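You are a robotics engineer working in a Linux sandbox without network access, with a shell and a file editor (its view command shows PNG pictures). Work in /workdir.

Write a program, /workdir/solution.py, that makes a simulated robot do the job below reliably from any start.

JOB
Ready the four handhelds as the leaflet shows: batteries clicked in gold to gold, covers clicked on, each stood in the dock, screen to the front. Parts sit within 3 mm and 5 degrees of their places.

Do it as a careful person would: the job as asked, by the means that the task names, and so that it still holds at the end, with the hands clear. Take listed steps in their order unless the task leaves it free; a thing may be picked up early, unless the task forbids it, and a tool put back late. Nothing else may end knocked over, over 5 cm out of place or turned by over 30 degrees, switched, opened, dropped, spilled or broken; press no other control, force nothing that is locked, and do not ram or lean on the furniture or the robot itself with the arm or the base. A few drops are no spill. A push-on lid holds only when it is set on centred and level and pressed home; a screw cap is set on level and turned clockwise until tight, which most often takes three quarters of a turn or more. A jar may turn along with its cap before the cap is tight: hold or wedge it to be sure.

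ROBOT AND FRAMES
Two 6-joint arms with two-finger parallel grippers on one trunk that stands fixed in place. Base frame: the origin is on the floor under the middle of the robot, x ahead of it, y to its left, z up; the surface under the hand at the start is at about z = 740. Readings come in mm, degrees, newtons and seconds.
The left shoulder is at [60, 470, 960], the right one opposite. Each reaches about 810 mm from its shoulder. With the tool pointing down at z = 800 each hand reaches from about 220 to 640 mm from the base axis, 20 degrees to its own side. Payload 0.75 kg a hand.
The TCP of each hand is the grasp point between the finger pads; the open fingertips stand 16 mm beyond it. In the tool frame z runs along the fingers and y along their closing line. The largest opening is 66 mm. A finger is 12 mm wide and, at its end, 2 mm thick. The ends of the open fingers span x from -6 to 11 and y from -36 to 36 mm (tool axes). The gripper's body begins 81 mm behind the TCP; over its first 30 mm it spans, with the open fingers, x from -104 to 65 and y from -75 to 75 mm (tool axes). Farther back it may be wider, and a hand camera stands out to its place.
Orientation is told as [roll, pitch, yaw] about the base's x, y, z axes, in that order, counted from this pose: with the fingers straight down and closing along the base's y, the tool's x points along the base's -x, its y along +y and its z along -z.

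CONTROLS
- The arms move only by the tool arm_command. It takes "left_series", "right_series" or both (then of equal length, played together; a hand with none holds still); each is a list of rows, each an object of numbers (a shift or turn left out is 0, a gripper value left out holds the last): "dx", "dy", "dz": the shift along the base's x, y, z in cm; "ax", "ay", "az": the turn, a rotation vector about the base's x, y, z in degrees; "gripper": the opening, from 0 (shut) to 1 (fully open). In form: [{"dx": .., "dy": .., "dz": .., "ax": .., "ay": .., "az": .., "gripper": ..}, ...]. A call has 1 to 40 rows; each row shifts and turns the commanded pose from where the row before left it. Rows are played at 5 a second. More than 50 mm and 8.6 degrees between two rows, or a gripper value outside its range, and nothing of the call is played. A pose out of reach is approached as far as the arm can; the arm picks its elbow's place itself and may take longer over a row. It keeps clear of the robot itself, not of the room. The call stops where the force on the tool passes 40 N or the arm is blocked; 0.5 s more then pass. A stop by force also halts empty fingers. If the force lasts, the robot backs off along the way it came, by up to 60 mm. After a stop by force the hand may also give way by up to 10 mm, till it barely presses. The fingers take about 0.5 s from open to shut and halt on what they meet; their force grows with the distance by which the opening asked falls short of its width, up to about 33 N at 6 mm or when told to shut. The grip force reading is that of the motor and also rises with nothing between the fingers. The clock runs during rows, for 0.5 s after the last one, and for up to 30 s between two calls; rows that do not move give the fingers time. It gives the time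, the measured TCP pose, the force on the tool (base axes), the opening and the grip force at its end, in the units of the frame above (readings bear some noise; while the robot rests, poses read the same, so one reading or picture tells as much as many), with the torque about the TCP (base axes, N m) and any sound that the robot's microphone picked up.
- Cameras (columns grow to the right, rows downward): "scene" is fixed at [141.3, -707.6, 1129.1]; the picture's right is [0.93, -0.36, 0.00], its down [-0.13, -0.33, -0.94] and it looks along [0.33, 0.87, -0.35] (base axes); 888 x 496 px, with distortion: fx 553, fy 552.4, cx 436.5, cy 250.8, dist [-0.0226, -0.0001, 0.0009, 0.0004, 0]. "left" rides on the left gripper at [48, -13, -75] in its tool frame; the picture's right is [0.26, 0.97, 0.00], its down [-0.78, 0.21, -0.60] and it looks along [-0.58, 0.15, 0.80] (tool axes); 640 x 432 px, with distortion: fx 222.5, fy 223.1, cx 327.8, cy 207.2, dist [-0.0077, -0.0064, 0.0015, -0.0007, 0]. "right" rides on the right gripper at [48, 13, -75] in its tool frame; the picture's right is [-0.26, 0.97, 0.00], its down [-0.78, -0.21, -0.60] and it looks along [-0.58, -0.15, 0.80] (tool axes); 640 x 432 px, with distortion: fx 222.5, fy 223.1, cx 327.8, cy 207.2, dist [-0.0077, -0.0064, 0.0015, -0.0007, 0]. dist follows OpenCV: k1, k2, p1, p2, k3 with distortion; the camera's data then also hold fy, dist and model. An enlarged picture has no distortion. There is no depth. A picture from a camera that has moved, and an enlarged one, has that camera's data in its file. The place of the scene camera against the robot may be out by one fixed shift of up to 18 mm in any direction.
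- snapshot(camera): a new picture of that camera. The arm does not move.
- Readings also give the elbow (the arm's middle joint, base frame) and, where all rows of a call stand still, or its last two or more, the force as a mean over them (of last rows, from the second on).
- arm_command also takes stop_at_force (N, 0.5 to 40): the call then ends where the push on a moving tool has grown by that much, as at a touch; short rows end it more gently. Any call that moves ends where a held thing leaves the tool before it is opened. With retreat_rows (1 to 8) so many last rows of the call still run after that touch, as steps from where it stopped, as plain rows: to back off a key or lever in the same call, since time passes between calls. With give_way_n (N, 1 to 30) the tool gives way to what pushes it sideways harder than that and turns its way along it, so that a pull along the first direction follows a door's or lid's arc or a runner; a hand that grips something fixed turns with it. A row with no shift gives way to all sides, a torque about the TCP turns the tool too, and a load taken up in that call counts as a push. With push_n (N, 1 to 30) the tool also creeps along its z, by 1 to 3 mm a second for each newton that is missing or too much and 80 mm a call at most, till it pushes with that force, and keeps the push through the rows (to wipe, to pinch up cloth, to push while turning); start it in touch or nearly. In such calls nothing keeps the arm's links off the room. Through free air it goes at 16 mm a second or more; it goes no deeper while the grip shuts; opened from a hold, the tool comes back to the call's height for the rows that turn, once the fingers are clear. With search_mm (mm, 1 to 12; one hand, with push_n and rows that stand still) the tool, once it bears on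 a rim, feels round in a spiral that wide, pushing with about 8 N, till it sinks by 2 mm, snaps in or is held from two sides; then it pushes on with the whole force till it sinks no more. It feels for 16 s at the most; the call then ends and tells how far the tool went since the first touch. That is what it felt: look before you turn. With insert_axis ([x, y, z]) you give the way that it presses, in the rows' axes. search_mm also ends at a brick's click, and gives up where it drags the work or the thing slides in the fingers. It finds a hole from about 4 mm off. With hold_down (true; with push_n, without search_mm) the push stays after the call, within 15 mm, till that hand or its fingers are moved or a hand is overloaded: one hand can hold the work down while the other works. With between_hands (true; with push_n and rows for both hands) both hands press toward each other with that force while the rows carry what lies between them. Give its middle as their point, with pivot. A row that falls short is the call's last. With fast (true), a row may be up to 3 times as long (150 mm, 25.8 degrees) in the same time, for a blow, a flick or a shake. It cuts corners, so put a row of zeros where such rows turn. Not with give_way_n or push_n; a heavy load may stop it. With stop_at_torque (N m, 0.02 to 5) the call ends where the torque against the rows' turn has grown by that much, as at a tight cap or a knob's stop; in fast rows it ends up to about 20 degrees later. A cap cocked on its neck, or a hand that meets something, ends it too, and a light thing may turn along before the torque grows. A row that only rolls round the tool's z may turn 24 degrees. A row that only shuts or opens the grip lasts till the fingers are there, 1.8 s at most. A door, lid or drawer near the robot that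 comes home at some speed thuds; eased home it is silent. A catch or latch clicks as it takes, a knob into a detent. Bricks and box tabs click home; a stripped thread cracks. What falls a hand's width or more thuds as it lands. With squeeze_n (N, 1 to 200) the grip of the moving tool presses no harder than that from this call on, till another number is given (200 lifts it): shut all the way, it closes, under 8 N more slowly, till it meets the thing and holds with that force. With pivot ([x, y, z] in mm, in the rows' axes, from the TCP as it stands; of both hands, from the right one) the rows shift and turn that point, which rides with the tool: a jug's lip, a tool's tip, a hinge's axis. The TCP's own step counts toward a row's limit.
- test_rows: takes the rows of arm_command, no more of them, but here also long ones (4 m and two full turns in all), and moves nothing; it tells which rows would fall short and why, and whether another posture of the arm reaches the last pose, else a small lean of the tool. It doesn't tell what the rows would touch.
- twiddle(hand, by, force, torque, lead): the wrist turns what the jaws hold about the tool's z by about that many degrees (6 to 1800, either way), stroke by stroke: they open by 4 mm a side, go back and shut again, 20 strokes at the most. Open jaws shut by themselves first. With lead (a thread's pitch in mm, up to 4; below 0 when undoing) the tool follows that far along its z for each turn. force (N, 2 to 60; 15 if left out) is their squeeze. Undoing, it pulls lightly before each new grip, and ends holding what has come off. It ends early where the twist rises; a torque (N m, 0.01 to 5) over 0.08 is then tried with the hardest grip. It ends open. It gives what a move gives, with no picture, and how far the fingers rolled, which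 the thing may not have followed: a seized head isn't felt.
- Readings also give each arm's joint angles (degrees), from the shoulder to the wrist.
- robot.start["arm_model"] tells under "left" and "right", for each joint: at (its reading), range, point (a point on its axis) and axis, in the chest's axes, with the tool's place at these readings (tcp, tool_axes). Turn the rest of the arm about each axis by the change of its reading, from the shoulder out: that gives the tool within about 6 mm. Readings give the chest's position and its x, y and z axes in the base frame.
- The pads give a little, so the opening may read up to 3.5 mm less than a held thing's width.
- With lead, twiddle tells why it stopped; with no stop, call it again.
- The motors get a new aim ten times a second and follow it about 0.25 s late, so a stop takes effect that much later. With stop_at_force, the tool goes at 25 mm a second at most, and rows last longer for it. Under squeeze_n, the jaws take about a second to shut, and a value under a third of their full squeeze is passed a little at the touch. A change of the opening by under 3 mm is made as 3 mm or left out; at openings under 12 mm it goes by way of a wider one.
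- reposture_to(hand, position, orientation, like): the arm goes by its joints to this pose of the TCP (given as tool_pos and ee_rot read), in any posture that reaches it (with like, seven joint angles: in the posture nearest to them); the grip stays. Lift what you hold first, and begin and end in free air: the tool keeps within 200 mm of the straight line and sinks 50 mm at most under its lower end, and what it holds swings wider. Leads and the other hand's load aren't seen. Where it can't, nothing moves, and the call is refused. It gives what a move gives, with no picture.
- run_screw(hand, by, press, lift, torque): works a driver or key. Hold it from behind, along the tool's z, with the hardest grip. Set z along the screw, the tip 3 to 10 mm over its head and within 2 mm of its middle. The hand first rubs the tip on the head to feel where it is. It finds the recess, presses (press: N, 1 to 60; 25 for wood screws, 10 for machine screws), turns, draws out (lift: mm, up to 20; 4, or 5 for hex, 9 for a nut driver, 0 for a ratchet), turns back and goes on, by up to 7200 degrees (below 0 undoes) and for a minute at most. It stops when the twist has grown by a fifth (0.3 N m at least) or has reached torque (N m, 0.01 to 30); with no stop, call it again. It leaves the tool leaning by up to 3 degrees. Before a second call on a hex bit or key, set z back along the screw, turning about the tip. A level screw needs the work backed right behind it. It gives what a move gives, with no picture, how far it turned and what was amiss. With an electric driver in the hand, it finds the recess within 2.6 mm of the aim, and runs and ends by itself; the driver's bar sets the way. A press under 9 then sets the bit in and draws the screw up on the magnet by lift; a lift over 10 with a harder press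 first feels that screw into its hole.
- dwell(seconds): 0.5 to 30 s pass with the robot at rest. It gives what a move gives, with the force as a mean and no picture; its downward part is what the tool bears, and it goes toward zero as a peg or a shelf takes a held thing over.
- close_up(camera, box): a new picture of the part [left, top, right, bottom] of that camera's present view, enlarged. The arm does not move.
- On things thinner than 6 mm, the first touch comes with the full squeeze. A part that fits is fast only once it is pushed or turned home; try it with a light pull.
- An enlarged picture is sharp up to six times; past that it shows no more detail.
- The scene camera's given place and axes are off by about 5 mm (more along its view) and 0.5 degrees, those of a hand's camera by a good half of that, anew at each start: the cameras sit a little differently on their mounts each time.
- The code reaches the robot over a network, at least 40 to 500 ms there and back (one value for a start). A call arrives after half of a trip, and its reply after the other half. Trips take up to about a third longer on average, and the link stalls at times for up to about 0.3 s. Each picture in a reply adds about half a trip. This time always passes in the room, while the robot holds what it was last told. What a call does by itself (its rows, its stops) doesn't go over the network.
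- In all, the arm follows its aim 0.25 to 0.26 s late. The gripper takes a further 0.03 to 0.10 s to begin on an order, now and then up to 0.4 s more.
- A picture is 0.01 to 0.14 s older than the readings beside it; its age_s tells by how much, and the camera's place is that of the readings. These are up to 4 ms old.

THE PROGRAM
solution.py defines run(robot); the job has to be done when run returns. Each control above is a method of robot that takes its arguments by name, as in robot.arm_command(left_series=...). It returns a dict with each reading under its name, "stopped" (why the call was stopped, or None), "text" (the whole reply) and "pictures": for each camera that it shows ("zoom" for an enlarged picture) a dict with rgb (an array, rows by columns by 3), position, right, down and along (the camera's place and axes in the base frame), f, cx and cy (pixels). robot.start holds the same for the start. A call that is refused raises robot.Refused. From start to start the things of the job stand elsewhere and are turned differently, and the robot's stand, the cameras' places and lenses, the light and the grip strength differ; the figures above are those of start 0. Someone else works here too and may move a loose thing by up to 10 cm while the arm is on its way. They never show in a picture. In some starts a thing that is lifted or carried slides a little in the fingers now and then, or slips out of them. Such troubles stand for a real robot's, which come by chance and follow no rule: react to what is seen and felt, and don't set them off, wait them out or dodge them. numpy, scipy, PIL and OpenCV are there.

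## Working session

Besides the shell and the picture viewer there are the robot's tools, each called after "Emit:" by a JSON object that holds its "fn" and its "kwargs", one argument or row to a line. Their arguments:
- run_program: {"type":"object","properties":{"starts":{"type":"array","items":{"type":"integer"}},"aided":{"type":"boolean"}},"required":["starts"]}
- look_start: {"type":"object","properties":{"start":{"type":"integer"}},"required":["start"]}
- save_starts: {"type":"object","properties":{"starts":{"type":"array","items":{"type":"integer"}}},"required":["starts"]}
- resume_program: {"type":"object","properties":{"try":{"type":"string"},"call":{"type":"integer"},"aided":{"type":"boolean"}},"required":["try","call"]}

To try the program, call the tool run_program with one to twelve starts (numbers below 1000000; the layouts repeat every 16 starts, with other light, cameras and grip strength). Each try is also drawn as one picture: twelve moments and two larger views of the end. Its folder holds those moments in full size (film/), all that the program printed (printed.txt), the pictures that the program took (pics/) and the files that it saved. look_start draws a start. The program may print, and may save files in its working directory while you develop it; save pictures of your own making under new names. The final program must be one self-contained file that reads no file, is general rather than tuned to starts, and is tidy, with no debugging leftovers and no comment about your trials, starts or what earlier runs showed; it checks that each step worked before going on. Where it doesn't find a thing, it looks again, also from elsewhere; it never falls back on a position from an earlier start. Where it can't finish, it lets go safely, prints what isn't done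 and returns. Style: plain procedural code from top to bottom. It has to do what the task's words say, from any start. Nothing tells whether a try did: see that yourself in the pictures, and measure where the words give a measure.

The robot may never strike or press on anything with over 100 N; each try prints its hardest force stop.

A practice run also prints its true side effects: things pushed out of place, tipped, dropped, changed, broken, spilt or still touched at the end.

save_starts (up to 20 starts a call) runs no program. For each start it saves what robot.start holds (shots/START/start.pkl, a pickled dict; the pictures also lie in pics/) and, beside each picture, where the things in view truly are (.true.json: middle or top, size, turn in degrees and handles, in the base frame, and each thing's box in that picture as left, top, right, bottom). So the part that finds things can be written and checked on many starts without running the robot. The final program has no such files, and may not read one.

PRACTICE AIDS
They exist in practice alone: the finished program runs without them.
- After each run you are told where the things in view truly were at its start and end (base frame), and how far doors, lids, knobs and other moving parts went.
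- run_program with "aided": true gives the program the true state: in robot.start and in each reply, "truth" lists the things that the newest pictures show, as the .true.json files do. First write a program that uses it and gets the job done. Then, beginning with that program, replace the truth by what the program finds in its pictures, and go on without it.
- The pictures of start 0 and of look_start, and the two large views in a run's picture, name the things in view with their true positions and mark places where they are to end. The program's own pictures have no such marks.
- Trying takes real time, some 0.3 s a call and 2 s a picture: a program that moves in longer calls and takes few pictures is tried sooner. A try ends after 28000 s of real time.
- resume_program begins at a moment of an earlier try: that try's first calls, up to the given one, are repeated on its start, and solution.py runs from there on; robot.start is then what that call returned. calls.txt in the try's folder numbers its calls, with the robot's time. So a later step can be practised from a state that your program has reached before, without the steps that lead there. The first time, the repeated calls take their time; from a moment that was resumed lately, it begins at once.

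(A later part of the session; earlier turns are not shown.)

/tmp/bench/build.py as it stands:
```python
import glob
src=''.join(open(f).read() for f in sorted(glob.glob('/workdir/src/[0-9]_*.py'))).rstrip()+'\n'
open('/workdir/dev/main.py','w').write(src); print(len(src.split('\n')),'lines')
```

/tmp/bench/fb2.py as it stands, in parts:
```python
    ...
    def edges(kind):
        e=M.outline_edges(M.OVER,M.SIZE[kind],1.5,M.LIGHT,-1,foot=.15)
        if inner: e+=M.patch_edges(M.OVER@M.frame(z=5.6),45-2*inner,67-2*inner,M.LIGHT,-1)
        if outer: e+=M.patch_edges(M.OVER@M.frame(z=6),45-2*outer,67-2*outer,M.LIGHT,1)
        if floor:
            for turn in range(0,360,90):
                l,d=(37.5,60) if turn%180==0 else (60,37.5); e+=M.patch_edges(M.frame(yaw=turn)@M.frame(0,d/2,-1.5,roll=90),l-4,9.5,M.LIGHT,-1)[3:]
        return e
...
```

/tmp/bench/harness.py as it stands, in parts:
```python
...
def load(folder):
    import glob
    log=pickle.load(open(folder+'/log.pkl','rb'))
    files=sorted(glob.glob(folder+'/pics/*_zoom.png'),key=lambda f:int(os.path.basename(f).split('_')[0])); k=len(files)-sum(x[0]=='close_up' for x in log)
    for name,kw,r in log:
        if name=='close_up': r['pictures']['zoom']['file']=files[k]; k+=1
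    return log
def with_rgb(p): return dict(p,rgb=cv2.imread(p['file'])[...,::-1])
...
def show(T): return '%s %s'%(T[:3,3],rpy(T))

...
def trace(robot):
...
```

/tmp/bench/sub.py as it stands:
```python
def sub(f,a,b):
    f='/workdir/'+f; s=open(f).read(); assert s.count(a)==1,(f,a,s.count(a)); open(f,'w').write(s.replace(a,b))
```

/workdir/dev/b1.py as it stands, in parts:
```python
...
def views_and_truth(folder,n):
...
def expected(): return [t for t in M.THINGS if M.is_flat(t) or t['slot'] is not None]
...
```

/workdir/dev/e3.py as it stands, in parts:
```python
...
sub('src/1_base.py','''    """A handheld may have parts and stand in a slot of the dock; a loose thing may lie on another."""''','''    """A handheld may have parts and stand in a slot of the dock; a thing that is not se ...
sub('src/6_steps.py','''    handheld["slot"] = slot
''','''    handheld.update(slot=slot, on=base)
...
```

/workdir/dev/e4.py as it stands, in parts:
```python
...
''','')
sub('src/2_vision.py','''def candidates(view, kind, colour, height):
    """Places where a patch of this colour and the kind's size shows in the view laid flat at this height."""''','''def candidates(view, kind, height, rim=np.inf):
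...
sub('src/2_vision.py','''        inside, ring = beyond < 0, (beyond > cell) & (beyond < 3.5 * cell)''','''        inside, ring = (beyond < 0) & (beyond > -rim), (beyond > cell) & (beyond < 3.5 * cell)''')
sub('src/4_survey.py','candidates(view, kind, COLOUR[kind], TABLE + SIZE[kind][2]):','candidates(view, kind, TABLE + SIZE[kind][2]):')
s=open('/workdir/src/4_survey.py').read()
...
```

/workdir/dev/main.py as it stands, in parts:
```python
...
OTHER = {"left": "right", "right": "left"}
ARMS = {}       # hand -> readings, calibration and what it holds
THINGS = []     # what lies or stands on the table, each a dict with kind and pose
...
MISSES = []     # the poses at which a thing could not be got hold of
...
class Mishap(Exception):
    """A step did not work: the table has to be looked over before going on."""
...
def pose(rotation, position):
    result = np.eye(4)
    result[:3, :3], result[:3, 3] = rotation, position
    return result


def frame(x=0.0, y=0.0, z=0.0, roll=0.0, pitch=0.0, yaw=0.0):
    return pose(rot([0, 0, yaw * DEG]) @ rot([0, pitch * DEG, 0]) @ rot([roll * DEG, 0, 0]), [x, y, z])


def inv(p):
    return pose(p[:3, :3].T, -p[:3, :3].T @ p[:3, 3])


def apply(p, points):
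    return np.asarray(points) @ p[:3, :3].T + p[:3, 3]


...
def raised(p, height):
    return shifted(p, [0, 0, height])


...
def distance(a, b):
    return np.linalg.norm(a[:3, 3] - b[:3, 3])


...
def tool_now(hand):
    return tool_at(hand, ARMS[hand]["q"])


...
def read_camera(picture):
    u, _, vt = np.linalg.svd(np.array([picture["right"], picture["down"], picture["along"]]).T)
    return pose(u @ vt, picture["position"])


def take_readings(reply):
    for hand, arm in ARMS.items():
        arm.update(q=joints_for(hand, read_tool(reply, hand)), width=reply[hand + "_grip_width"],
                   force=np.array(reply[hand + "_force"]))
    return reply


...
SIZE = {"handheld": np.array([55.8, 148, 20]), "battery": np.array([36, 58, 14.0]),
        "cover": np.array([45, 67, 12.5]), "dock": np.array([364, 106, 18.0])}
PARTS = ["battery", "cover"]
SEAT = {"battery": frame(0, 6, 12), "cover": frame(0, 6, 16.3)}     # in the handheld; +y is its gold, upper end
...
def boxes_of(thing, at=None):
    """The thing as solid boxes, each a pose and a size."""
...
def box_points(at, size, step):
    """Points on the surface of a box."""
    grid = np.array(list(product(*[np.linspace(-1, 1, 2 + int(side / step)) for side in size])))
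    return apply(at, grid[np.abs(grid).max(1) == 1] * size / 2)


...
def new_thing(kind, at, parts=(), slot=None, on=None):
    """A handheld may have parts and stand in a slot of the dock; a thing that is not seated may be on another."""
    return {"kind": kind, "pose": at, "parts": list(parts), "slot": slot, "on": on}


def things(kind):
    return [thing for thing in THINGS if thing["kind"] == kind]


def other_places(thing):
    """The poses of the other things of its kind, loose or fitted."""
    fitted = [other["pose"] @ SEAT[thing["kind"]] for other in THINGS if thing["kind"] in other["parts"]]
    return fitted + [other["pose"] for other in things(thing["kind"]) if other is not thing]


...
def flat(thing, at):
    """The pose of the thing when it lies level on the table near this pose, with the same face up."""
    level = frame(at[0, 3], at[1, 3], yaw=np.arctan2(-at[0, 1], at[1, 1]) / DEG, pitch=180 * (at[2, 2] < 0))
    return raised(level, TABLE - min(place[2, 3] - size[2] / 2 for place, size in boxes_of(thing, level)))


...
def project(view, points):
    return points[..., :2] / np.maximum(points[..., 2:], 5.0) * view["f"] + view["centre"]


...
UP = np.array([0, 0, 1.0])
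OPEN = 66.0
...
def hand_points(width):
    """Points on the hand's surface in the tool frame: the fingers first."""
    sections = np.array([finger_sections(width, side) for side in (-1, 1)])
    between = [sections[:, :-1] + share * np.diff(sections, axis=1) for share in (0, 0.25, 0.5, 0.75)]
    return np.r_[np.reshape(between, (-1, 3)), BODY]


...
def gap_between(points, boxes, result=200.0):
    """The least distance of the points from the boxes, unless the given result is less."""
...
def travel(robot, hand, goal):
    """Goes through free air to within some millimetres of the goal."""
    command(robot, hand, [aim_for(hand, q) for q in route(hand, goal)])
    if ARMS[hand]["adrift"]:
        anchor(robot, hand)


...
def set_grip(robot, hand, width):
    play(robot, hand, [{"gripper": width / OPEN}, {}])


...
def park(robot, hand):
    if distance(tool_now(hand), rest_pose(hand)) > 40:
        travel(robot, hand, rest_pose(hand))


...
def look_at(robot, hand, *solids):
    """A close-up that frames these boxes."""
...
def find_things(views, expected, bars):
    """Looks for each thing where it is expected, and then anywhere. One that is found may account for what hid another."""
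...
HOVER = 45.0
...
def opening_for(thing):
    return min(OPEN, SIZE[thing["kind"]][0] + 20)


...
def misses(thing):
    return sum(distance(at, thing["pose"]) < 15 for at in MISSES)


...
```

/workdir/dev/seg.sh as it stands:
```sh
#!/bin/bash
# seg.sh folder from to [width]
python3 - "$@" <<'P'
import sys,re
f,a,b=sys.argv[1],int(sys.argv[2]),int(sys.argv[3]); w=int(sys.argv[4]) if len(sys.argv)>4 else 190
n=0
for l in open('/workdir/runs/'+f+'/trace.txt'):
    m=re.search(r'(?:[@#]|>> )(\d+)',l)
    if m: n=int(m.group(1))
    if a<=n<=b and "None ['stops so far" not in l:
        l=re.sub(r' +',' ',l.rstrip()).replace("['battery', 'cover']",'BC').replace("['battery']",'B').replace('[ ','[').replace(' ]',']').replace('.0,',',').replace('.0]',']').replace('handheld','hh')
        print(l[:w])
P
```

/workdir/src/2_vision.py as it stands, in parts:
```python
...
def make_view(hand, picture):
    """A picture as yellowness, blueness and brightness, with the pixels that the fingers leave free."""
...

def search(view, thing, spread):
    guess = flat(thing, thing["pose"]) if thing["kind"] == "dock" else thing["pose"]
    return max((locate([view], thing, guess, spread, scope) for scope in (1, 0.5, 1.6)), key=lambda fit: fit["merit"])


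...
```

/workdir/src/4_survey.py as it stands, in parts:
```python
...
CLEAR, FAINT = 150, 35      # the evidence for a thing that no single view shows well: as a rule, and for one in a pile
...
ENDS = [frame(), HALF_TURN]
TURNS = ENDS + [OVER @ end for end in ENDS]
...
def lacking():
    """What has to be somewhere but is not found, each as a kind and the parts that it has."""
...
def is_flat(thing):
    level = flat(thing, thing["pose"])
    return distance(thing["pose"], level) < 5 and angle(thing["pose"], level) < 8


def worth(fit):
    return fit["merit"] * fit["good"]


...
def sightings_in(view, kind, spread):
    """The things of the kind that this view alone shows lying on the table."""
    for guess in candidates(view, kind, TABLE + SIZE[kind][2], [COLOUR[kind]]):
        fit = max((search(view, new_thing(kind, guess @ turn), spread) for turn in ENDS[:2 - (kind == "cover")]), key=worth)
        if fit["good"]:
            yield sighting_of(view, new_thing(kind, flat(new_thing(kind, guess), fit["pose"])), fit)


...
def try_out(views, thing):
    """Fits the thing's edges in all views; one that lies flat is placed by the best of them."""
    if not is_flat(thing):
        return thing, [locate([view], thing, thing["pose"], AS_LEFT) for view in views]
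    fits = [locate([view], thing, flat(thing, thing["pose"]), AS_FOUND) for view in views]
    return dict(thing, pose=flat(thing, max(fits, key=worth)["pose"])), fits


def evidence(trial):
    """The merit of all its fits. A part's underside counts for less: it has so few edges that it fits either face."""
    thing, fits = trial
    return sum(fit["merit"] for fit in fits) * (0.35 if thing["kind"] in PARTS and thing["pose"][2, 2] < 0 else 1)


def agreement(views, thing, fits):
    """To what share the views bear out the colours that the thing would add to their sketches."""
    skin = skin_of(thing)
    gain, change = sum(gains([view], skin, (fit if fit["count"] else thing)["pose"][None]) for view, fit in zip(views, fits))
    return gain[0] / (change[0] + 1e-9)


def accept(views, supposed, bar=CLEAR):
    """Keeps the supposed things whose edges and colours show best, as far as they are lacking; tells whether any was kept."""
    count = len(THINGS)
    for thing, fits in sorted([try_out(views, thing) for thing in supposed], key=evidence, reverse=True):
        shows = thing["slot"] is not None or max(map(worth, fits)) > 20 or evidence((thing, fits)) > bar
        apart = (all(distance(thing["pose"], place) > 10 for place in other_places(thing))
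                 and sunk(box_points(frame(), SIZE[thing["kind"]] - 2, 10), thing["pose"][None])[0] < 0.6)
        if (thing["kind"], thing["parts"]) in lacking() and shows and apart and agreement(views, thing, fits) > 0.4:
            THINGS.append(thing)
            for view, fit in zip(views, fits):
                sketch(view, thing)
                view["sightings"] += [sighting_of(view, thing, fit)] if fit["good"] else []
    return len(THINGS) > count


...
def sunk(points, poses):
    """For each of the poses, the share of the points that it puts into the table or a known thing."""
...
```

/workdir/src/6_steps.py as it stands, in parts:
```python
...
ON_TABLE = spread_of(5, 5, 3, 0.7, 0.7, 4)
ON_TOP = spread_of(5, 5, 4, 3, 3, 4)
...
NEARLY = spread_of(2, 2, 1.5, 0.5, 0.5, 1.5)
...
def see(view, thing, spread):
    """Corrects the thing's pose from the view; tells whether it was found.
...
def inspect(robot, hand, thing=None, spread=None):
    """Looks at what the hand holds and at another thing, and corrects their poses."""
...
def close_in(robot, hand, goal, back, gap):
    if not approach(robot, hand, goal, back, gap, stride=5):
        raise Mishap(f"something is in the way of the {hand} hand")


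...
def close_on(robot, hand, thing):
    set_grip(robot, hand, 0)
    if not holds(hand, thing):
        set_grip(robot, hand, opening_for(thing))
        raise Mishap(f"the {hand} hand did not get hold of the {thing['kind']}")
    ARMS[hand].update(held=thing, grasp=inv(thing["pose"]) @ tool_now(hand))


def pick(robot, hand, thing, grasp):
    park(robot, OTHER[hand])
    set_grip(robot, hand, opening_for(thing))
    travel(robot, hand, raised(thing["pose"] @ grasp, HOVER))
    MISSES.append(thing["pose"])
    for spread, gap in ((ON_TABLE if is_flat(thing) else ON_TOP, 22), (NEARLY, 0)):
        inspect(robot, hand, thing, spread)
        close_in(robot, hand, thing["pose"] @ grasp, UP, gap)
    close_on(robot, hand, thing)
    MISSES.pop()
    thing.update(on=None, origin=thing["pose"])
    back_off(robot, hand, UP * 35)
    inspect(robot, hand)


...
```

View /workdir/dev/v.png

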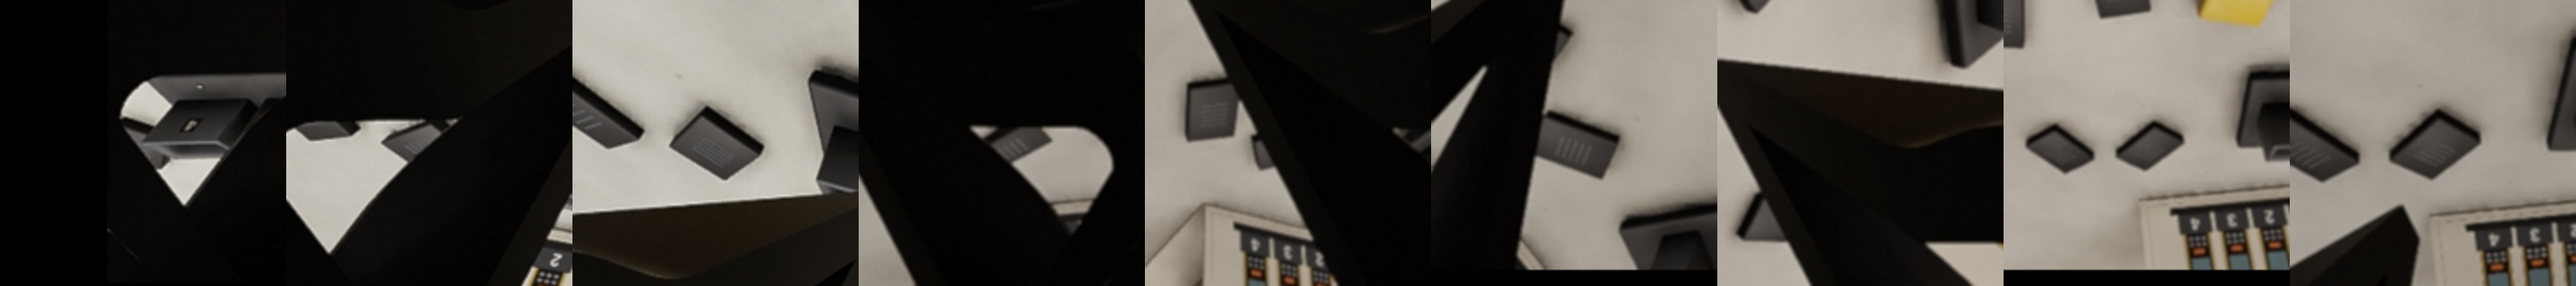

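```bash
cd /workdir; python3 - <<'P'
import sys; sys.path.insert(0,'dev')
from sub import sub
sub('src/2_vision.py','''def search(view, thing, spread):
    guess = flat(thing, thing["pose"]) if thing["kind"] == "dock" else thing["pose"]
''','''def search(view, thing, spread, turn=frame()):
    guess = (flat(thing, thing["pose"]) if thing["kind"] == "dock" else thing["pose"]) @ turn
''')
sub('src/4_survey.py','''        fit = max((search(view, new_thing(kind, guess @ turn), spread) for turn in ENDS[:2 - (kind == "cover")]), key=worth)
''','''        fit = max((search(view, new_thing(kind, guess), spread, turn) for turn in ENDS[:2 - (kind == "cover")]), key=worth)
''')
sub('src/4_survey.py','''def accept(views, supposed, bar=CLEAR):
    """Keeps the supposed things whose edges and colours show best, as far as they are lacking; tells whether any was kept."""
    count = len(THINGS)
    for thing, fits in sorted([try_out(views, thing) for thing in supposed], key=evidence, reverse=True):
        shows = thing["slot"] is not None or max(map(worth, fits)) > 20 or evidence((thing, fits)) > bar
        apart = (all(distance(thing["pose"], place) > 10 for place in other_places(thing))
                 and sunk(box_points(frame(), SIZE[thing["kind"]] - 2, 10), thing["pose"][None])[0] < 0.6)
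        if (thing["kind"], thing["parts"]) in lacking() and shows and apart and agreement(views, thing, fits) > 0.4:
            THINGS.append(thing)
''','''def has_room(thing):
    return (all(distance(thing["pose"], place) > 10 for place in other_places(thing))
            and sunk(box_points(frame(), SIZE[thing["kind"]] - 2, 10), thing["pose"][None])[0] < 0.6)


def accept(views, supposed, bar=None):
    """Keeps the supposed things whose edges and colours show best, as far as they are lacking; tells whether any was kept.

    Where no bar is set for the evidence, the things are expected, and colours that agree well make up for faint edges.
    """
    count = len(THINGS)
    for thing, fits in sorted([try_out(views, thing) for thing in supposed], key=evidence, reverse=True):
        colours = agreement(views, thing, fits) if (thing["kind"], thing["parts"]) in lacking() and has_room(thing) else 0
        needed = bar or (FAINT if colours > 0.8 else CLEAR)
        if colours > 0.4 and (thing["slot"] is not None or max(map(worth, fits)) > 20 or evidence((thing, fits)) > needed):
            THINGS.append(thing)
''')
sub('src/6_steps.py','''def pick(robot, hand, thing, grasp):
    park(robot, OTHER[hand])
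    set_grip(robot, hand, opening_for(thing))
    travel(robot, hand, raised(thing["pose"] @ grasp, HOVER))
    MISSES.append(thing["pose"])
    for spread, gap in ((ON_TABLE if is_flat(thing) else ON_TOP, 22), (NEARLY, 0)):
        inspect(robot, hand, thing, spread)
        close_in(robot, hand, thing["pose"] @ grasp, UP, gap)
    close_on(robot, hand, thing)
''','''def hover_over(robot, hand, thing, tool, width):
    """Brings the hand over a thing and corrects its pose. Only from so near is it plain which way round it lies."""
    park(robot, OTHER[hand])
    set_grip(robot, hand, width)
    travel(robot, hand, raised(thing["pose"] @ tool, HOVER))
    view, spread = look_at(robot, hand, boxes_of(thing)[0]), ON_TABLE if is_flat(thing) else ON_TOP
    fits = [search(view, thing, spread, turn) for turn in (TURNS if thing["kind"] in PARTS else ENDS)]
    best = max(fits, key=worth)
    if best["share"] > 0.8 and worth(best) > 1.5 * fits[0]["merit"]:
        thing["pose"] = best["pose"]
        raise Mishap(f"the {thing['kind']} lies another way round")
    if not see(view, thing, spread) and misses(thing) < 2:
        MISSES.append(thing["pose"])
        raise Mishap(f"the {thing['kind']} is not where it was")


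def pick(robot, hand, thing, grasp):
    hover_over(robot, hand, thing, grasp, opening_for(thing))
    MISSES.append(thing["pose"])
    close_in(robot, hand, thing["pose"] @ grasp, UP, 22)
    inspect(robot, hand, thing, NEARLY)
    close_in(robot, hand, thing["pose"] @ grasp, UP, 0)
    close_on(robot, hand, thing)
''')
sub('src/6_steps.py','''    park(robot, OTHER[hand])
    set_grip(robot, hand, OPEN)
    travel(robot, hand, raised(thing["pose"] @ touch, HOVER))
    if not see(look_at(robot, hand, boxes_of(thing)[0]), thing, ON_TABLE if lay_flat else ON_TOP) and misses(thing) < 2:
        MISSES.append(thing["pose"])
        raise Mishap(f"the {thing['kind']} is not where it was")
    ARMS''','''    hover_over(robot, hand, thing, touch, OPEN)
    ARMS''')
P
python3 dev/build.py; cat > dev/h2.py <<'P'
"""the which-way-round check on all first looks of picks and drags"""
from harness import *
import re
for f in sys.argv[1:]:
    folder='/workdir/runs/'+f; log=load(folder); F=pickle.load(open(folder+'/fits.pkl','rb'))
    zooms=[x for x in log if x[0]=='close_up']; n=0; worst=0; t0=time.process_time()
    lines=[l for l in open(folder+'/trace.txt') if '>>' not in l]
    calls={int(re.search(r'#(\d+)',b).group(1)) for a,b in zip(lines,lines[1:]) if a.startswith(('pick','drag')) and 'see #' in b}
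    for fit in F:
        if fit['view']['call'] not in calls: continue
        A,T,thing=fit['snap']; hand=fit['view']['hand']
        M.ARMS.clear(); M.ARMS.update(A); M.THINGS[:]=T
        v=M.make_view(hand,with_rgb(zooms[fit['view']['n']][2]['pictures']['zoom']))
        fits=[M.search(v,thing,fit['spread'],t) for t in (M.TURNS if thing['kind'] in M.PARTS else M.ENDS)]
        best=max(fits,key=M.worth); flip=best['share']>0.8 and M.worth(best)>1.5*fits[0]['merit']; n+=1
        if flip or thing['pose'][2,2]<0.9 or not fits[0]['good']: print(f,fit['view']['call'],thing['kind'],'%.1f'%thing['pose'][2,2],['%d/%.2f'%(x['count'],x['share']) for x in fits],'FLIP' if flip else '')
    print(f,n,'looks %.1fs each'%((time.process_time()-t0)/n),flush=True)
P
cd dev; (python3 h2.py 052_start348 041_start200 041_start193 > /tmp/a.txt &  python3 h2.py 041_start198 041_start208 041_start203 052_start336 052_start351 > /tmp/b.txt; wait); cat /tmp/a.txt /tmp/b.txt
```

```text
1856 lines
052_start348 602 cover -1.0 ['70/0.47', '70/0.47', '150/1.00', '150/1.00'] FLIP
052_start348 652 cover -1.0 ['69/0.46', '69/0.46', '149/1.00', '149/1.00'] FLIP
052_start348 702 cover -1.0 ['70/0.47', '70/0.47', '150/1.00', '150/1.00'] FLIP
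052_start348 778 cover -1.0 ['76/0.57', '76/0.57', '156/1.00', '156/1.00'] FLIP
052_start348 868 cover -1.0 ['76/0.57', '76/0.57', '156/1.00', '156/1.00'] FLIP
052_start348 959 cover -1.0 ['76/0.57', '76/0.57', '156/1.00', '156/1.00'] FLIP
052_start348 1049 cover -1.0 ['76/0.57', '76/0.57', '156/1.00', '156/1.00'] FLIP
052_start348 1139 cover -1.0 ['76/0.57', '76/0.57', '156/1.00', '156/1.00'] FLIP
052_start348 1228 cover -1.0 ['76/0.57', '76/0.57', '156/1.00', '156/1.00'] FLIP
052_start348 1318 cover -1.0 ['76/0.57', '76/0.57', '156/1.00', '156/1.00'] FLIP
052_start348 1407 cover -1.0 ['76/0.57', '76/0.57', '156/1.00', '156/1.00'] FLIP
052_start348 1497 cover -1.0 ['76/0.57', '76/0.57', '156/1.00', '156/1.00'] FLIP
052_start348 1586 cover -1.0 ['76/0.57', '76/0.57', '156/1.00', '156/1.00'] FLIP
052_start348 1676 cover -1.0 ['76/0.57', '76/0.57', '156/1.00', '156/1.00'] FLIP
052_start348 1766 cover -1.0 ['76/0.57', '76/0.57', '156/1.00', '156/1.00'] FLIP
052_start348 25 looks 0.4s each
041_start200 453 battery -1.0 ['64/1.00', '66/0.80', '64/0.52', '64/0.52'] 
041_start200 528 battery -1.0 ['36/0.64', '37/0.50', '36/0.32', '36/0.32'] 
041_start200 625 battery -1.0 ['75/0.91', '57/0.89', '57/0.47', '57/0.47'] 
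041_start200 700 battery -1.0 ['76/0.93', '58/0.91', '58/0.48', '58/0.48'] 
041_start200 859 battery -1.0 ['54/0.93', '53/0.91', '112/0.97', '66/0.57'] FLIP
041_start200 881 battery -1.0 ['58/0.91', '58/0.71', '116/0.95', '68/0.56'] FLIP
041_start200 977 battery -1.0 ['58/0.91', '58/0.71', '116/0.95', '68/0.56'] FLIP
041_start200 1064 battery -1.0 ['58/0.91', '58/0.71', '116/0.95', '68/0.56'] FLIP
041_start200 1172 battery -1.0 ['76/0.93', '58/0.91', '58/0.48', '58/0.48'] 
041_start200 25 looks 0.3s each
041_start193 1094 battery -0.8 ['32/0.74', '30/0.71', '46/0.45', '45/0.44'] 
041_start193 1122 battery -1.0 ['64/1.00', '65/0.79', '64/0.52', '64/0.52'] 
041_start193 1244 battery -0.9 ['28/0.50', '22/0.52', '23/0.27', '22/0.28'] 
041_start193 1341 battery -0.9 ['25/0.49', '22/0.55', '25/0.31', '23/0.29'] 
041_start193 1438 battery -0.9 ['23/0.47', '20/0.59', '24/0.32', '19/0.21'] 
041_start193 1643 battery -1.0 ['29/0.45', '15/0.18', '15/0.12', '21/0.17'] 
041_start193 1740 battery -1.0 ['28/0.44', '29/0.35', '17/0.14', '16/0.13'] 
041_start193 1837 battery -1.0 ['29/0.45', '27/0.33', '18/0.15', '19/0.16'] 
041_start193 1934 battery -1.0 ['11/0.17', '10/0.12', '23/0.19', '19/0.16'] 
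041_start193 2031 battery -1.0 ['10/0.16', '11/0.13', '19/0.16', '19/0.16'] 
041_start193 2128 battery -1.0 ['0/0.00', '0/0.00', '18/0.16', '12/0.10'] 
041_start193 2333 battery -0.9 ['23/0.28', '23/0.36', '22/0.18', '18/0.15'] 
041_start193 2430 battery -0.9 ['20/0.25', '22/0.35', '25/0.21', '14/0.12'] 
041_start193 2527 battery -0.9 ['23/0.40', '22/0.54', '26/0.33', '15/0.15'] 
041_start193 2838 battery -0.9 ['25/0.47', '23/0.52', '24/0.29', '24/0.29'] 
041_start193 2935 battery -0.9 ['25/0.49', '20/0.53', '25/0.32', '25/0.31'] 
041_start193 3032 battery -0.9 ['8/0.13', '19/0.51', '19/0.20', '12/0.12'] 
041_start193 3129 battery -0.9 ['21/0.55', '25/0.48', '23/0.32', '25/0.32'] 
041_start193 3978 battery -1.0 ['28/0.44', '26/0.32', '27/0.22', '20/0.16'] 
041_start193 4075 battery -1.0 ['28/0.44', '31/0.38', '20/0.16', '17/0.14'] 
041_start193 4387 battery -0.9 ['22/0.27', '21/0.33', '24/0.20', '20/0.16'] 
041_start193 50 looks 0.3s each
041_start198 249 battery 1.0 ['0/0.00', '0/0.00', '0/0.00', '0/0.00'] 
041_start198 473 battery 1.0 ['58/0.48', '39/0.32', '43/0.67', '36/0.44'] 
041_start198 1116 cover 1.0 ['0/0.00', '0/0.00', '71/0.50', '38/0.36'] 
041_start198 20 looks 0.3s each
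041_start208 245 battery -1.0 ['30/0.68', '27/0.54', '64/0.66', '30/0.30'] 
041_start208 273 battery -1.0 ['75/0.91', '57/0.89', '115/0.94', '68/0.56'] FLIP
041_start208 360 battery 1.0 ['0/0.00', '0/0.00', '30/0.47', '0/0.00'] 
041_start208 411 battery -1.0 ['0/0.00', '0/0.00', '0/0.00', '18/0.16'] 
041_start208 462 battery 1.0 ['0/0.00', '0/0.00', '0/0.00', '0/0.00'] 
041_start208 513 battery 1.0 ['0/0.00', '0/0.00', '0/0.00', '0/0.00'] 
041_start208 564 battery 1.0 ['0/0.00', '0/0.00', '0/0.00', '0/0.00'] 
041_start208 615 battery -1.0 ['25/0.40', '22/0.38', '31/0.25', '49/0.40'] 
041_start208 666 battery 1.0 ['0/0.00', '0/0.00', '0/0.00', '0/0.00'] 
041_start208 717 battery 1.0 ['0/0.00', '45/0.50', '0/0.00', '0/0.00'] 
041_start208 768 battery 1.0 ['0/0.00', '0/0.00', '23/0.36', '0/0.00'] 
041_start208 865 battery -1.0 ['0/0.00', '0/0.00', '52/0.47', '0/0.00'] 
041_start208 916 battery -1.0 ['31/0.48', '0/0.00', '0/0.00', '36/0.30'] 
041_start208 967 battery 1.0 ['0/0.00', '43/0.38', '0/0.00', '0/0.00'] 
041_start208 1018 battery 1.0 ['0/0.00', '0/0.00', '0/0.00', '0/0.00'] 
041_start208 1069 battery 1.0 ['0/0.00', '0/0.00', '0/0.00', '0/0.00'] 
041_start208 1166 battery -1.0 ['0/0.00', '34/0.41', '0/0.00', '49/0.45'] 
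041_start208 1217 battery -1.0 ['36/0.78', '0/0.00', '0/0.00', '0/0.00'] 
041_start208 1286 battery 1.0 ['0/0.00', '44/0.42', '44/0.69', '0/0.00'] 
041_start208 1337 battery 1.0 ['0/0.00', '0/0.00', '0/0.00', '0/0.00'] 
041_start208 1388 battery -1.0 ['0/0.00', '0/0.00', '0/0.00', '33/0.49'] 
041_start208 1485 battery 1.0 ['0/0.00', '61/0.55', '0/0.00', '0/0.00'] 
041_start208 1536 battery -1.0 ['0/0.00', '20/0.69', '0/0.00', '20/0.51'] 
041_start208 1587 battery -1.0 ['58/0.91', '58/0.71', '116/0.95', '68/0.56'] FLIP
041_start208 1663 battery -1.0 ['58/0.91', '59/0.72', '110/0.90', '69/0.57'] FLIP
041_start208 1865 battery 1.0 ['13/0.13', '0/0.00', '0/0.00', '0/0.00'] 
041_start208 1916 battery 1.0 ['0/0.00', '34/0.28', '0/0.00', '28/0.34'] 
041_start208 1967 battery 1.0 ['0/0.00', '0/0.00', '0/0.00', '0/0.00'] 
041_start208 2018 battery 1.0 ['0/0.00', '47/0.46', '30/0.47', '25/0.30'] 
041_start208 2069 battery -1.0 ['26/0.49', '22/0.67', '33/0.31', '36/0.33'] 
041_start208 2120 battery -1.0 ['0/0.00', '19/0.68', '0/0.00', '33/0.40'] 
041_start208 2171 battery -1.0 ['0/0.00', '28/0.51', '25/0.33', '0/0.00'] 
041_start208 2222 battery -1.0 ['33/0.47', '33/0.62', '27/0.35', '0/0.00'] 
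041_start208 2273 battery 1.0 ['0/0.00', '33/0.38', '30/0.47', '0/0.00'] 
041_start208 2324 battery -1.0 ['0/0.00', '0/0.00', '0/0.00', '58/0.52'] 
041_start208 2375 battery -1.0 ['23/0.28', '18/0.28', '0/0.00', '30/0.25'] 
041_start208 2426 battery -1.0 ['0/0.00', '0/0.00', '0/0.00', '30/0.25'] 
041_start208 2476 battery -0.9 ['33/0.53', '31/0.38', '53/0.44', '36/0.30'] 
041_start208 2538 battery -0.9 ['36/0.60', '40/0.52', '66/0.56', '42/0.34'] 
041_start208 44 looks 0.3s each
041_start203 601 battery -1.0 ['64/1.00', '64/0.78', '64/0.52', '64/0.52'] 
041_start203 1050 cover 1.0 ['110/0.71', '131/0.84', '55/0.41', '50/0.32'] FLIP
041_start203 1268 battery -1.0 ['58/0.91', '58/0.91', '116/0.95', '70/0.57'] FLIP
041_start203 1292 battery -1.0 ['57/0.89', '57/0.70', '109/0.89', '67/0.55'] FLIP
041_start203 23 looks 0.4s each
052_start336 785 handheld 1.0 ['121/0.39', '217/0.78'] 
052_start336 18 looks 0.3s each
052_start351 196 battery 1.0 ['0/0.00', '0/0.00', '0/0.00', '0/0.00'] 
052_start351 15 looks 0.3s each
```

```bash
cd /workdir; dev/seg.sh 052_start336 780 796 170; python3 - <<'P'
import sys; sys.path.insert(0,'dev')
from sub import sub
sub('src/6_steps.py','''    fits = [search(view, thing, spread, turn) for turn in (TURNS if thing["kind"] in PARTS else ENDS)]
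''','''    found = see(view, thing, spread)
    fits = [search(view, thing, spread, turn) for turn in (TURNS if thing["kind"] in PARTS else ENDS)]
''')
sub('src/6_steps.py','''    if not see(view, thing, spread) and misses(thing) < 2:''','''    if not found and misses(thing) < 2:''')
P
python3 dev/build.py; cd dev; (python3 b1.py 052_start348:127 052_start344 052_start336 052_start351 048_start304 048_start312 > /tmp/a.txt & python3 b1.py 048_start316 051_start341 051_start342 048_start317 048_start305 > /tmp/b.txt; wait); cat /tmp/a.txt /tmp/b.txt
```

```text
 see #781 dock [] 93/0.72 moved [-0. 1.1 0.4] [0.1 -0.1 -0.1] at [588.9 171.3 747.4] [-0.1 -0.1 107.7]
 see #781 hh BC 203/0.83 moved [-0. 3. 0.7] [-0.3 -0.1 -0.1] at [533.7 292.3 838.3] [104.9 0.1 -72.3]
 stands True [-0.1 2.2 0.2] [-0.2 -0. -0.]
move_hh @781 t=915 left [0. -3. 11.] [180. 0. 90.] hh[390.3 278. 750.1] [345. 125. 750.] [0. 0. -60.]
pick @781 t=915 left hh[390.3 278. 750.1] [0. -3. 11.] [180. 0. 90.]
 see #785 hh BC 121/0.39 275/0.99 moved [11.9 -31.1 -0.1] [0.2 -0.2 -1.1] at [359.2 266.1 749.9] [0.2 -0. -91.1]
 approach @792 22 True [-1.4 1. -1.4 0.2 0.2 0.1] F [-1.3 0.7 2.5]
 see #794 hh BC 253/1.00 moved [0.2 -0.3 -0.4] [-0.1 0.1 0.] at [358.9 266. 749.5] [0.1 0.1 -91.1]
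1857 lines
052_start348 127 14 4s []
052_start344 124 14 10s []
052_start344 242 14 8s []
052_start344 1062 14 2s []
052_start336 243 14 14s []
052_start336 967 14 2s []
052_start351 197 14 8s []
052_start351 907 14 2s []
048_start304 273 14 21s []
048_start304 593 14 19s []
048_start304 1028 14 2s []
048_start312 795 14 19s []
048_start312 1003 14 2s []
048_start316 322 14 21s []
048_start316 430 14 35s []
048_start316 498 14 28s []
048_start316 612 14 19s []
048_start316 1333 14 7s []
048_start316 1441 14 20s []
051_start341 222 14 8s []
051_start341 331 14 3s []
051_start341 1114 14 2s []
051_start342 54 14 8s []
051_start342 938 14 2s []
048_start317 790 14 14s []
048_start317 1179 14 2s []
048_start305 77 14 9s []
048_start305 972 14 2s []
```

```bash
cd /workdir/dev; python3 - <<'P'
from b1 import *
V,truth=views_and_truth('/workdir/runs/052_start348',127); M.find_things(V[:14],expected(),[150,150])
for t in M.things('cover'): print(show(t['pose']))
P
cd ..; dev/seg.sh 052_start336 560 790 150 | grep -v "stands\|pick @" | grep -v "see .* cover" | cut -c1-150 | tail -62
```

```text
[ 433.1 -275.2  746.2] [ 0.   0.  69.9]
[ 428.1 -163.9  746.2] [ 0.   0.  85.8]
[ 630.3 -284.   746.2] [  0.   0. 114.]
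[ 650.7 -186.5  746.2] [ 0.   0.  37.6]
 press @580 32 [-0.8 1. -0.5] F [-2.2 1.9 18.] True
 see #585 hh BC 302/1.00 moved [-1. -0.5 -0.1] [-0.2 -0.1 -0.2] at [365.3 192.1 749.5] [0.1 -0.1 -98.3]
move_part @585 t=699 right [0. 6.6 12.3] [-180. -20. -90.] cover[601.2 -191.6 746.2] hh[352.4 -27.3 750.8] [0. 6. 28.8] [0. 0. -90.]
 approach @598 22 True [-0.3 -0.2 0.6 -0. -0. -0.2] F [-1.5 -1.3 2.9]
 approach @606 0 True [0.7 0.3 0. 0.3 -0.3 -0.1] F [2.5 1.6 1.4]
 see #613 hh BC 62/1.00 moved [-0.8 0.2 0.1] [-0.1 0.1 -0.3] at [352.4 -26.5 750.9] [-0.1 -0.5 -80.3]
 approach @621 13 True [0.1 -0.6 0.2 0.1 -0. 0.1] F [0.3 1.1 2.9]
 see #623 hh BC 66/1.00 moved [-0.1 -0.1 -0.2] [0. 0.1 -0.] at [352.3 -26.4 750.8] [-0.1 -0.5 -80.3]
 approach @626 3 True [1.8 -0.7 0.7 -0. -0.3 -0.] F [0.4 -0.1 2.]
 approach @627 2 True [1.9 -1.3 0.2 -0. -0.4 -0.2] F [0.9 -0.2 2.5]
 press @629 6 [1. -0. -0.2] F [2.2 0. 6.2] False
move_part @632 t=759 left [0. -4.9 12.6] [180. -10. 90.] cover[359.2 -25.2 779.3] hh[374.5 79. 750.1] [0. 6. 16.3] [0. 0. 0.]
 approach @643 22 True [0.6 -0.6 0.8 -0.1 -0.1 -0.2] F [1.4 -3.3 1.2]
 approach @651 0 True [-1.1 2.1 -2.2 0.4 0.2 0.] F [-3.7 6.2 2.1]
fit_part @656 t=795 left cover[377.4 77.3 804.4] hh[374.5 79. 750.1] [0. 6. 16.3] [0. 0. 0.]
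 see #658 hh B 41/1.00 moved [0.3 -0.4 -0.1] [0.2 0.1 0.] at [374.1 78.7 750.] [0.2 -0.1 -81.1]
 approach @665 21.0 True [0.7 0.8 -1.9 0.2 -0.1 -0.2] F [-0.9 1.6 1.7]
 see #667 hh B 89/1.00 moved [-0.1 0.6 0.1] [0.1 0. -0.1] at [374.7 78.8 750.1] [0.3 -0.1 -81.2]
 approach @670 11.0 True [-0.2 -0.3 0.5 -0.1 0. 0.1] F [0.5 0.3 2.6]
 press @677 9 [0.3 -0.3 0.4] F [-1.9 2.9 10.5] False
 >> 680 None ['heard: snap']
 press @680 32 [0.1 -0.2 -0.6] F [-1.5 0.1 19.6] True
 see #685 hh BC 298/1.00 moved [0.2 0. 0.1] [-0.2 -0.2 -0.1] at [374.7 78.6 750.2] [0.1 -0.3 -81.3]
move_hh @685 t=819 left [-0. 48.9 13.2] [180. 20. 90.] hh[365.3 192.1 749.5]
 see #689 hh BC 312/0.99 moved [-0.1 0.1 0.6] [0.1 -0.1 0.] at [365.3 192.2 750.] [0.2 -0.3 -98.2]
 approach @696 22 True [-0.9 -0.2 0. -0.1 0.1 -0.3] F [-1.7 0.5 1.8]
 see #698 hh BC 264/0.99 moved [-0.3 -0.5 0.] [-0.4 0.3 -0.1] at [364.9 192.5 750.1] [-0.2 0. -98.3]
 approach @703 0 True [1.2 -0.7 0.3 0. -0.1 0.2] F [-5.6 4.9 2.1]
 see #707 hh BC 218/0.94 moved [-0.2 0.3 -0.] [-0.2 0.6 -0.2] at [363. 194.3 776.6] [-1. 0.9 -98.6]
dock @707 t=839 left
 see #710 hh BC 177/0.76 moved [0.3 -0.4 -0.4] [-0.7 -0.8 0.3] at [556.1 206. 911.] [98.2 -0.7 -73.1]
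 see #710 dock [] 185/0.68 moved [-0.1 -0.8 -1.] [-1.1 0.1 0.2] at [591.2 170.8 748.] [-1.1 0.1 107.6]
 approach @715 46 True [-1.8 1.2 -1.4 0.4 0.2 0.3] F [-5.3 5.6 -0.5]
 see #717 hh BC 185/0.80 moved [-0.1 0.6 -0.] [1. 0.1 -0.3] at [556.8 208.4 882.] [101.5 0.5 -71.9]
 see #717 dock [] 170/0.66 moved [0.4 0.7 -0.] [0.1 0.1 0.] at [590.4 171. 747.9] [-1. 0.2 107.6]
 approach @725 2 True [-0.8 -0.1 0.1 0. -0.2 0.] F [-5.8 5.7 5.]
 press @726 6 [-1.4 -0.7 1.8] F [-8.2 6.1 6.7] False
 see #728 hh BC 159/0.76 moved [-0.2 0.1 0.6] [-0.6 0.1 -0.2] at [565.4 209.6 839.6] [100.4 -0. -72.1]
 see #728 dock [] 125/0.69 moved [0.2 0.1 -0.6] [0.1 -0.1 -0.2] at [590.3 171.1 747.3] [-1. 0.1 107.4]
 see #733 dock [] 92/0.70 moved [0.1 1.1 0.9] [0.7 0. 0.] at [589.2 170.9 748.2] [-0.2 0.2 107.4]
 see #733 hh BC 175/0.79 moved [0.3 3.4 -0.3] [-0.7 -0.4 -0.] at [560.8 207.9 839.1] [105.2 -0. -73.]
move_hh @733 t=866 left [0. 47. 12.3] [180. 10. 90.] hh[374.7 78.6 750.2]
 see #737 hh BC 305/0.97 moved [-0.3 0.3 -0.3] [0.2 0.1 -0.] at [375. 79. 750.] [0.3 -0.2 -81.3]
 approach @744 22 True [-3.9 2.6 -1.9 0.7 0.8 -0.2] F [-9. 8.4 1.3]
 see #746 hh BC 268/1.00 moved [-0.3 -0.3 0.1] [-0.1 0.1 0.] at [374.6 79.2 750.1] [0.2 -0.1 -81.3]
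 approach @751 0 True [-1.7 1.5 -0.6 0.5 0.4 -0.] F [-4. 3.4 3.]
 see #755 hh BC 231/0.92 moved [-0.9 -0.4 -0.1] [-0.3 0.2 0.9] at [370.6 84.4 772.1] [-0.9 1.6 -80.7]
dock @755 t=889 left
 see #758 hh BC 215/0.85 moved [-0. -0.5 -0.6] [-0.4 -0.3 -0.2] at [525.8 291.2 898.4] [98.1 0.7 -72.6]
 see #758 dock [] 120/0.66 moved [0.4 -1.5 -0.6] [-0.4 -0. 0.3] at [590.5 171.7 747.6] [-0.7 0.1 107.7]
 approach @763 46 True [-0.1 -0.4 0.3 -0.1 -0.3 -0.3] F [-5. 2.3 1.8]
 see #765 hh BC 216/0.86 moved [0. -0.1 0.] [-0.2 -0.1 -0.] at [531.9 291.3 882.5] [100.3 -0.3 -72.6]
 see #765 dock [] 103/0.65 moved [-0.1 0. 0.2] [0.2 0.1 0.2] at [590.5 171.6 747.8] [-0.5 0.2 107.9]
 approach @774 2 False [-0.3 -1.4 4.1 0.3 -0.4 -0.] F [-15.7 8.8 19.1]
 press @774 6 [-0.7 -1.5 6.] F [-15.7 8.8 19.1] False
 press @774 14 [-0.7 -1.5 6.] F [-15.7 8.8 19.1] False
 see #776 hh BC 152/0.72 moved [-0.2 -0.2 1.9] [-2.4 -0.2 -0.2] at [538.8 292.8 842.9] [98. 0.1 -72.2]
 see #776 dock [] 84/0.65 moved [0.3 0.5 -0.9] [0.2 -0.2 -0.1] at [590. 171.7 746.9] [-0.3 0. 107.8]
 see #781 dock [] 93/0.72 moved [-0. 1.1 0.4] [0.1 -0.1 -0.1] at [588.9 171.3 747.4] [-0.1 -0.1 107.7]
 see #781 hh BC 203/0.83 moved [-0. 3. 0.7] [-0.3 -0.1 -0.1] at [533.7 292.3 838.3] [104.9 0.1 -72.3]
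move_hh @781 t=915 left [0. -3. 11.] [180. 0. 90.] hh[390.3 278. 750.1] [345. 125. 750.] [0. 0. -60.]
 see #785 hh BC 121/0.39 275/0.99 moved [11.9 -31.1 -0.1] [0.2 -0.2 -1.1] at [359.2 266.1 749.9] [0.2 -0. -91.1]
```

```bash
cd /workdir/dev; python3 - <<'P'
from harness import *
folder='/workdir/runs/052_start336'; log=load(folder); F=pickle.load(open(folder+'/fits.pkl','rb'))
A,T,thing=[f for f in F if f['view']['call']==765][-1]['snap']; M.ARMS.update(A); M.THINGS[:]=T
hh=[t for t in T if t['kind']=='handheld' and abs(t['pose'][1,3]-278)<5 and t['pose'][2,3]<760][0]
for n in range(766,782):
    name,kw,r=log[n]
    if 'left_tool_pos' not in r: continue
    M.take_readings(r); tool=M.tool_now('left'); pts=M.apply(tool,M.hand_points(M.ARMS['left']['width']))
    loc=M.apply(M.inv(tool),M.box_points(hh['pose'],M.SIZE['handheld'],6)); loc=np.r_[loc,M.apply(M.inv(tool),M.box_points(hh['pose']@M.SEAT['cover'],M.SIZE['cover'],6))]
    k=loc[:,0].argmax()
    print(n,show(tool),'gap %.1f'%M.gap_between(pts,M.boxes_of(hh)),'F',np.array(r['left_force']),'max x of hh in tool',loc[k],'q',np.degrees(M.ARMS['left']['q']))
for z in range(-260,-60,20):
    s=loc[(loc[:,2]>=z)&(loc[:,2]<z+20)]
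    if len(s): print(z,s[s[:,0].argmax()])
P
ls ../runs/052_start336/film; cat body.py | head -30
```

```text
766 [513.1 285.1 918.4] [ -29.   -88.9 -132.7] gap 39.6 F [-4.8  4.4  1.4] max x of hh in tool [-143.6  -17.8 -154.4] q [  43.6   33.5  116.8 -116.6   77.4  -27.7]
767 [514.1 286.4 912.2] [ -18.4  -88.9 -143.1] gap 33.0 F [-7.3  3.9  2.6] max x of hh in tool [-136.9  -18.  -156. ] q [  43.4   34.7  116.5 -116.8   77.9  -26.8]
768 [515.6 287.  904. ] [ -43.3  -89.1 -118. ] gap 25.9 F [-4.7  3.1  1.7] max x of hh in tool [-129.8  -17.9 -156.4] q [  43.3   36.   115.9 -116.7   77.9  -26.4]
769 [517.5 288.3 896.1] [ -33.3  -89.4 -128.2] gap 18.4 F [-4.9  3.2  1.7] max x of hh in tool [-122.4  -17.5 -158.2] q [  42.9   37.2  115.7 -117.4   77.9  -25.1]
770 [518.7 286.7 892.2] [ -38.2  -88.9 -123.2] gap 13.7 F [-7.5  5.4  5.5] max x of hh in tool [-117.6  -18.7 -159.5] q [  42.9   38.3  115.  -117.6   78.4  -25.1]
771 [519.  286.4 889.2] [ -39.8  -88.7 -121.6] gap 10.5 F [-10.4   6.4   5.8] max x of hh in tool [-114.3  -18.8 -159.9] q [  42.9   38.9  114.7 -117.7   78.7  -24.9]
772 [519.3 286.3 889.1] [ -33.4  -88.6 -128. ] gap 9.9 F [-12.3   6.8   9.9] max x of hh in tool [-113.6  -19.1 -160.5] q [  42.9   39.   114.6 -117.8   78.9  -24.8]
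773 [519.6 286.8 887. ] [ -30.   -88.8 -131.4] gap 8.0 F [-12.8   6.9  10.3] max x of hh in tool [-111.8  -19.4 -160.8] q [  42.8   39.4  114.5 -117.7   78.9  -24.5]
774 [520.  286.9 886.9] [ -26.3  -88.9 -135. ] gap 7.9 F [-15.7   8.8  19.1] max x of hh in tool [-111.8  -19.6 -161.1] q [  42.8   39.4  114.4 -117.8   78.8  -24.4]
775 [520.2 286.8 886.8] [ -24.4  -88.9 -136.8] gap 7.8 F [-16.3   8.8  18.7] max x of hh in tool [-111.6  -20.1 -161.3] q [  42.8   39.4  114.3 -117.7   78.9  -24.4]
777 [520.2 286.7 886.9] [ -29.4  -88.8 -131.8] gap 7.9 F [-3.4  2.2  0.5] max x of hh in tool [-111.7  -20.  -161.3] q [  42.8   39.4  114.3 -117.7   78.9  -24.6]
778 [520.2 286.7 886.9] [ -31.2  -88.8 -130. ] gap 7.9 F [ 0.5 -0.4  0.7] max x of hh in tool [-111.7  -19.9 -161.2] q [  42.8   39.4  114.3 -117.6   78.8  -24.6]
779 [482.7 273.9 886.9] [ -23.1  -88.8 -137.8] gap 8.6 F [ 6.6 -2.6 -1.3] max x of hh in tool [-112.3  -21.  -121.5] q [  48.5   38.1  118.  -112.4   82.3  -23.2]
780 [482.4 274.1 886.8] [ -23.7  -88.8 -137.1] gap 8.5 F [ 5.9 -3.8 -3.2] max x of hh in tool [-112.2  -20.9 -121.2] q [  48.6   38.1  118.  -112.3   82.3  -23.2]
-180 [-124.   -31.1 -167.1]
-160 [-124.2  -34.4 -159.7]
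-140 [-112.2  -20.9 -121.2]
-120 [-112.3  -26.2 -119.4]
-100 [-112.6  -18.8  -98.3]
-80 [-112.8   -6.2  -79.1]
00_0s.png
01_38s.png
02_105s.png
03_132s.png
04_190s.png
05_271s.png
06_390s.png
07_547s.png
08_752s.png
09_882s.png
10_1034s.png
11_1187s.png
import sys; sys.path.insert(0,'/workdir/dev')
from harness import *
import re
from scipy.optimize import minimize
out=pickle.load(open('/workdir/runs/022_start0/body.pkl','rb'))
ok=[];bad=[];edge=[]
for qs,t in out:
    m=re.search(r"row (\d+): the arm would meet the robot's body; short by ([\d.]+) mm and ([\d.]+)",t)
    if t.startswith('every'): ok+=list(qs[-3:])
    elif m:
        k=int(m.group(1)); ok+=list(qs[max(0,k-2):k]); bad.append(qs[k])
        a,b=[M.chain('left',q)[0] for q in qs[k-1:k+1]]
        edge.append(qs[k]+(qs[k-1]-qs[k])*min(1,float(m.group(2))/M.distance(a,b)))
print(len(ok),len(bad))
def pts(q):
    tool,p,_=M.chain('left',q)
    return tool,p[2],p[3]
if __name__=='__main__':
  for q in edge[:60]:
    tool,e,w=pts(q); b=M.apply(tool,M.hand_points(66)); k=np.argmin(np.hypot(b[:,0],b[:,1]))
    print('elbow',e.round(),'wrist',w.round(),'tcp',tool[:3,3].round(),'hand',b[k].round(),M.hand_points(66)[k].round())
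```

```bash
cd /workdir/dev; python3 - <<'P'
from harness import *
import json,glob
folder='/workdir/runs/052_start336'; log=load(folder)
A,T=pickle.load(open(folder+'/state967.pkl','rb')); M.ARMS.update(A)
last=[r for n,k,r in log if 'left_tool_pos' in r][-1]; M.take_readings(last)
p=log[0][2]['pictures']['scene']; cam=M.read_camera(p); print({k:v for k,v in p.items() if k not in('rgb',)})
im=cv2.imread(folder+'/film/11_1187s.png'); print(im.shape); s=im.shape[1]/888; Z=3
im=cv2.resize(im,None,fx=Z/s,fy=Z/s,interpolation=cv2.INTER_CUBIC); im=np.uint8(255*(im/255)**0.55)
tool=M.tool_now('right'); v={'f':p['f'],'centre':np.array([p['cx'],p['cy']])}
def px(P): return tuple((M.project(v,M.apply(M.inv(cam)@tool,np.array(P,float)))*Z).astype(int))
for z in (-81,-111,-141,-171,-200):
    cv2.line(im,px([0,0,z]),px([-160,0,z]),(0,255,0),1)
    cv2.putText(im,str(z),px([-163,0,z]),0,0.5,(0,0,255),1)
for x in (0,-50,-104,-120,-140):
    cv2.line(im,px([x,0,0]),px([x,0,-200]),(255,200,0),1); cv2.putText(im,str(x),px([x,0,8]),0,0.5,(0,0,255),1)
u,w=px([-20,0,-100]); cv2.imwrite('v.png',im[max(0,w-450):w+450,max(0,u-550):u+650])
P
```

```text
{'position': array([ 286.4, -755.4, 1066.8]), 'right': array([ 1. , -0.2,  0. ]), 'down': array([-0. , -0.3, -1. ]), 'along': array([ 0.2,  0.9, -0.3]), 'f': 586.0, 'cx': 436.5, 'cy': 250.8, 'fy': 585.4, 'dist': array([-0., -0.,  0.,  0.,  0.]), 'model': 'radial', 'age_s': 0.047}
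(400, 640, 3)
```

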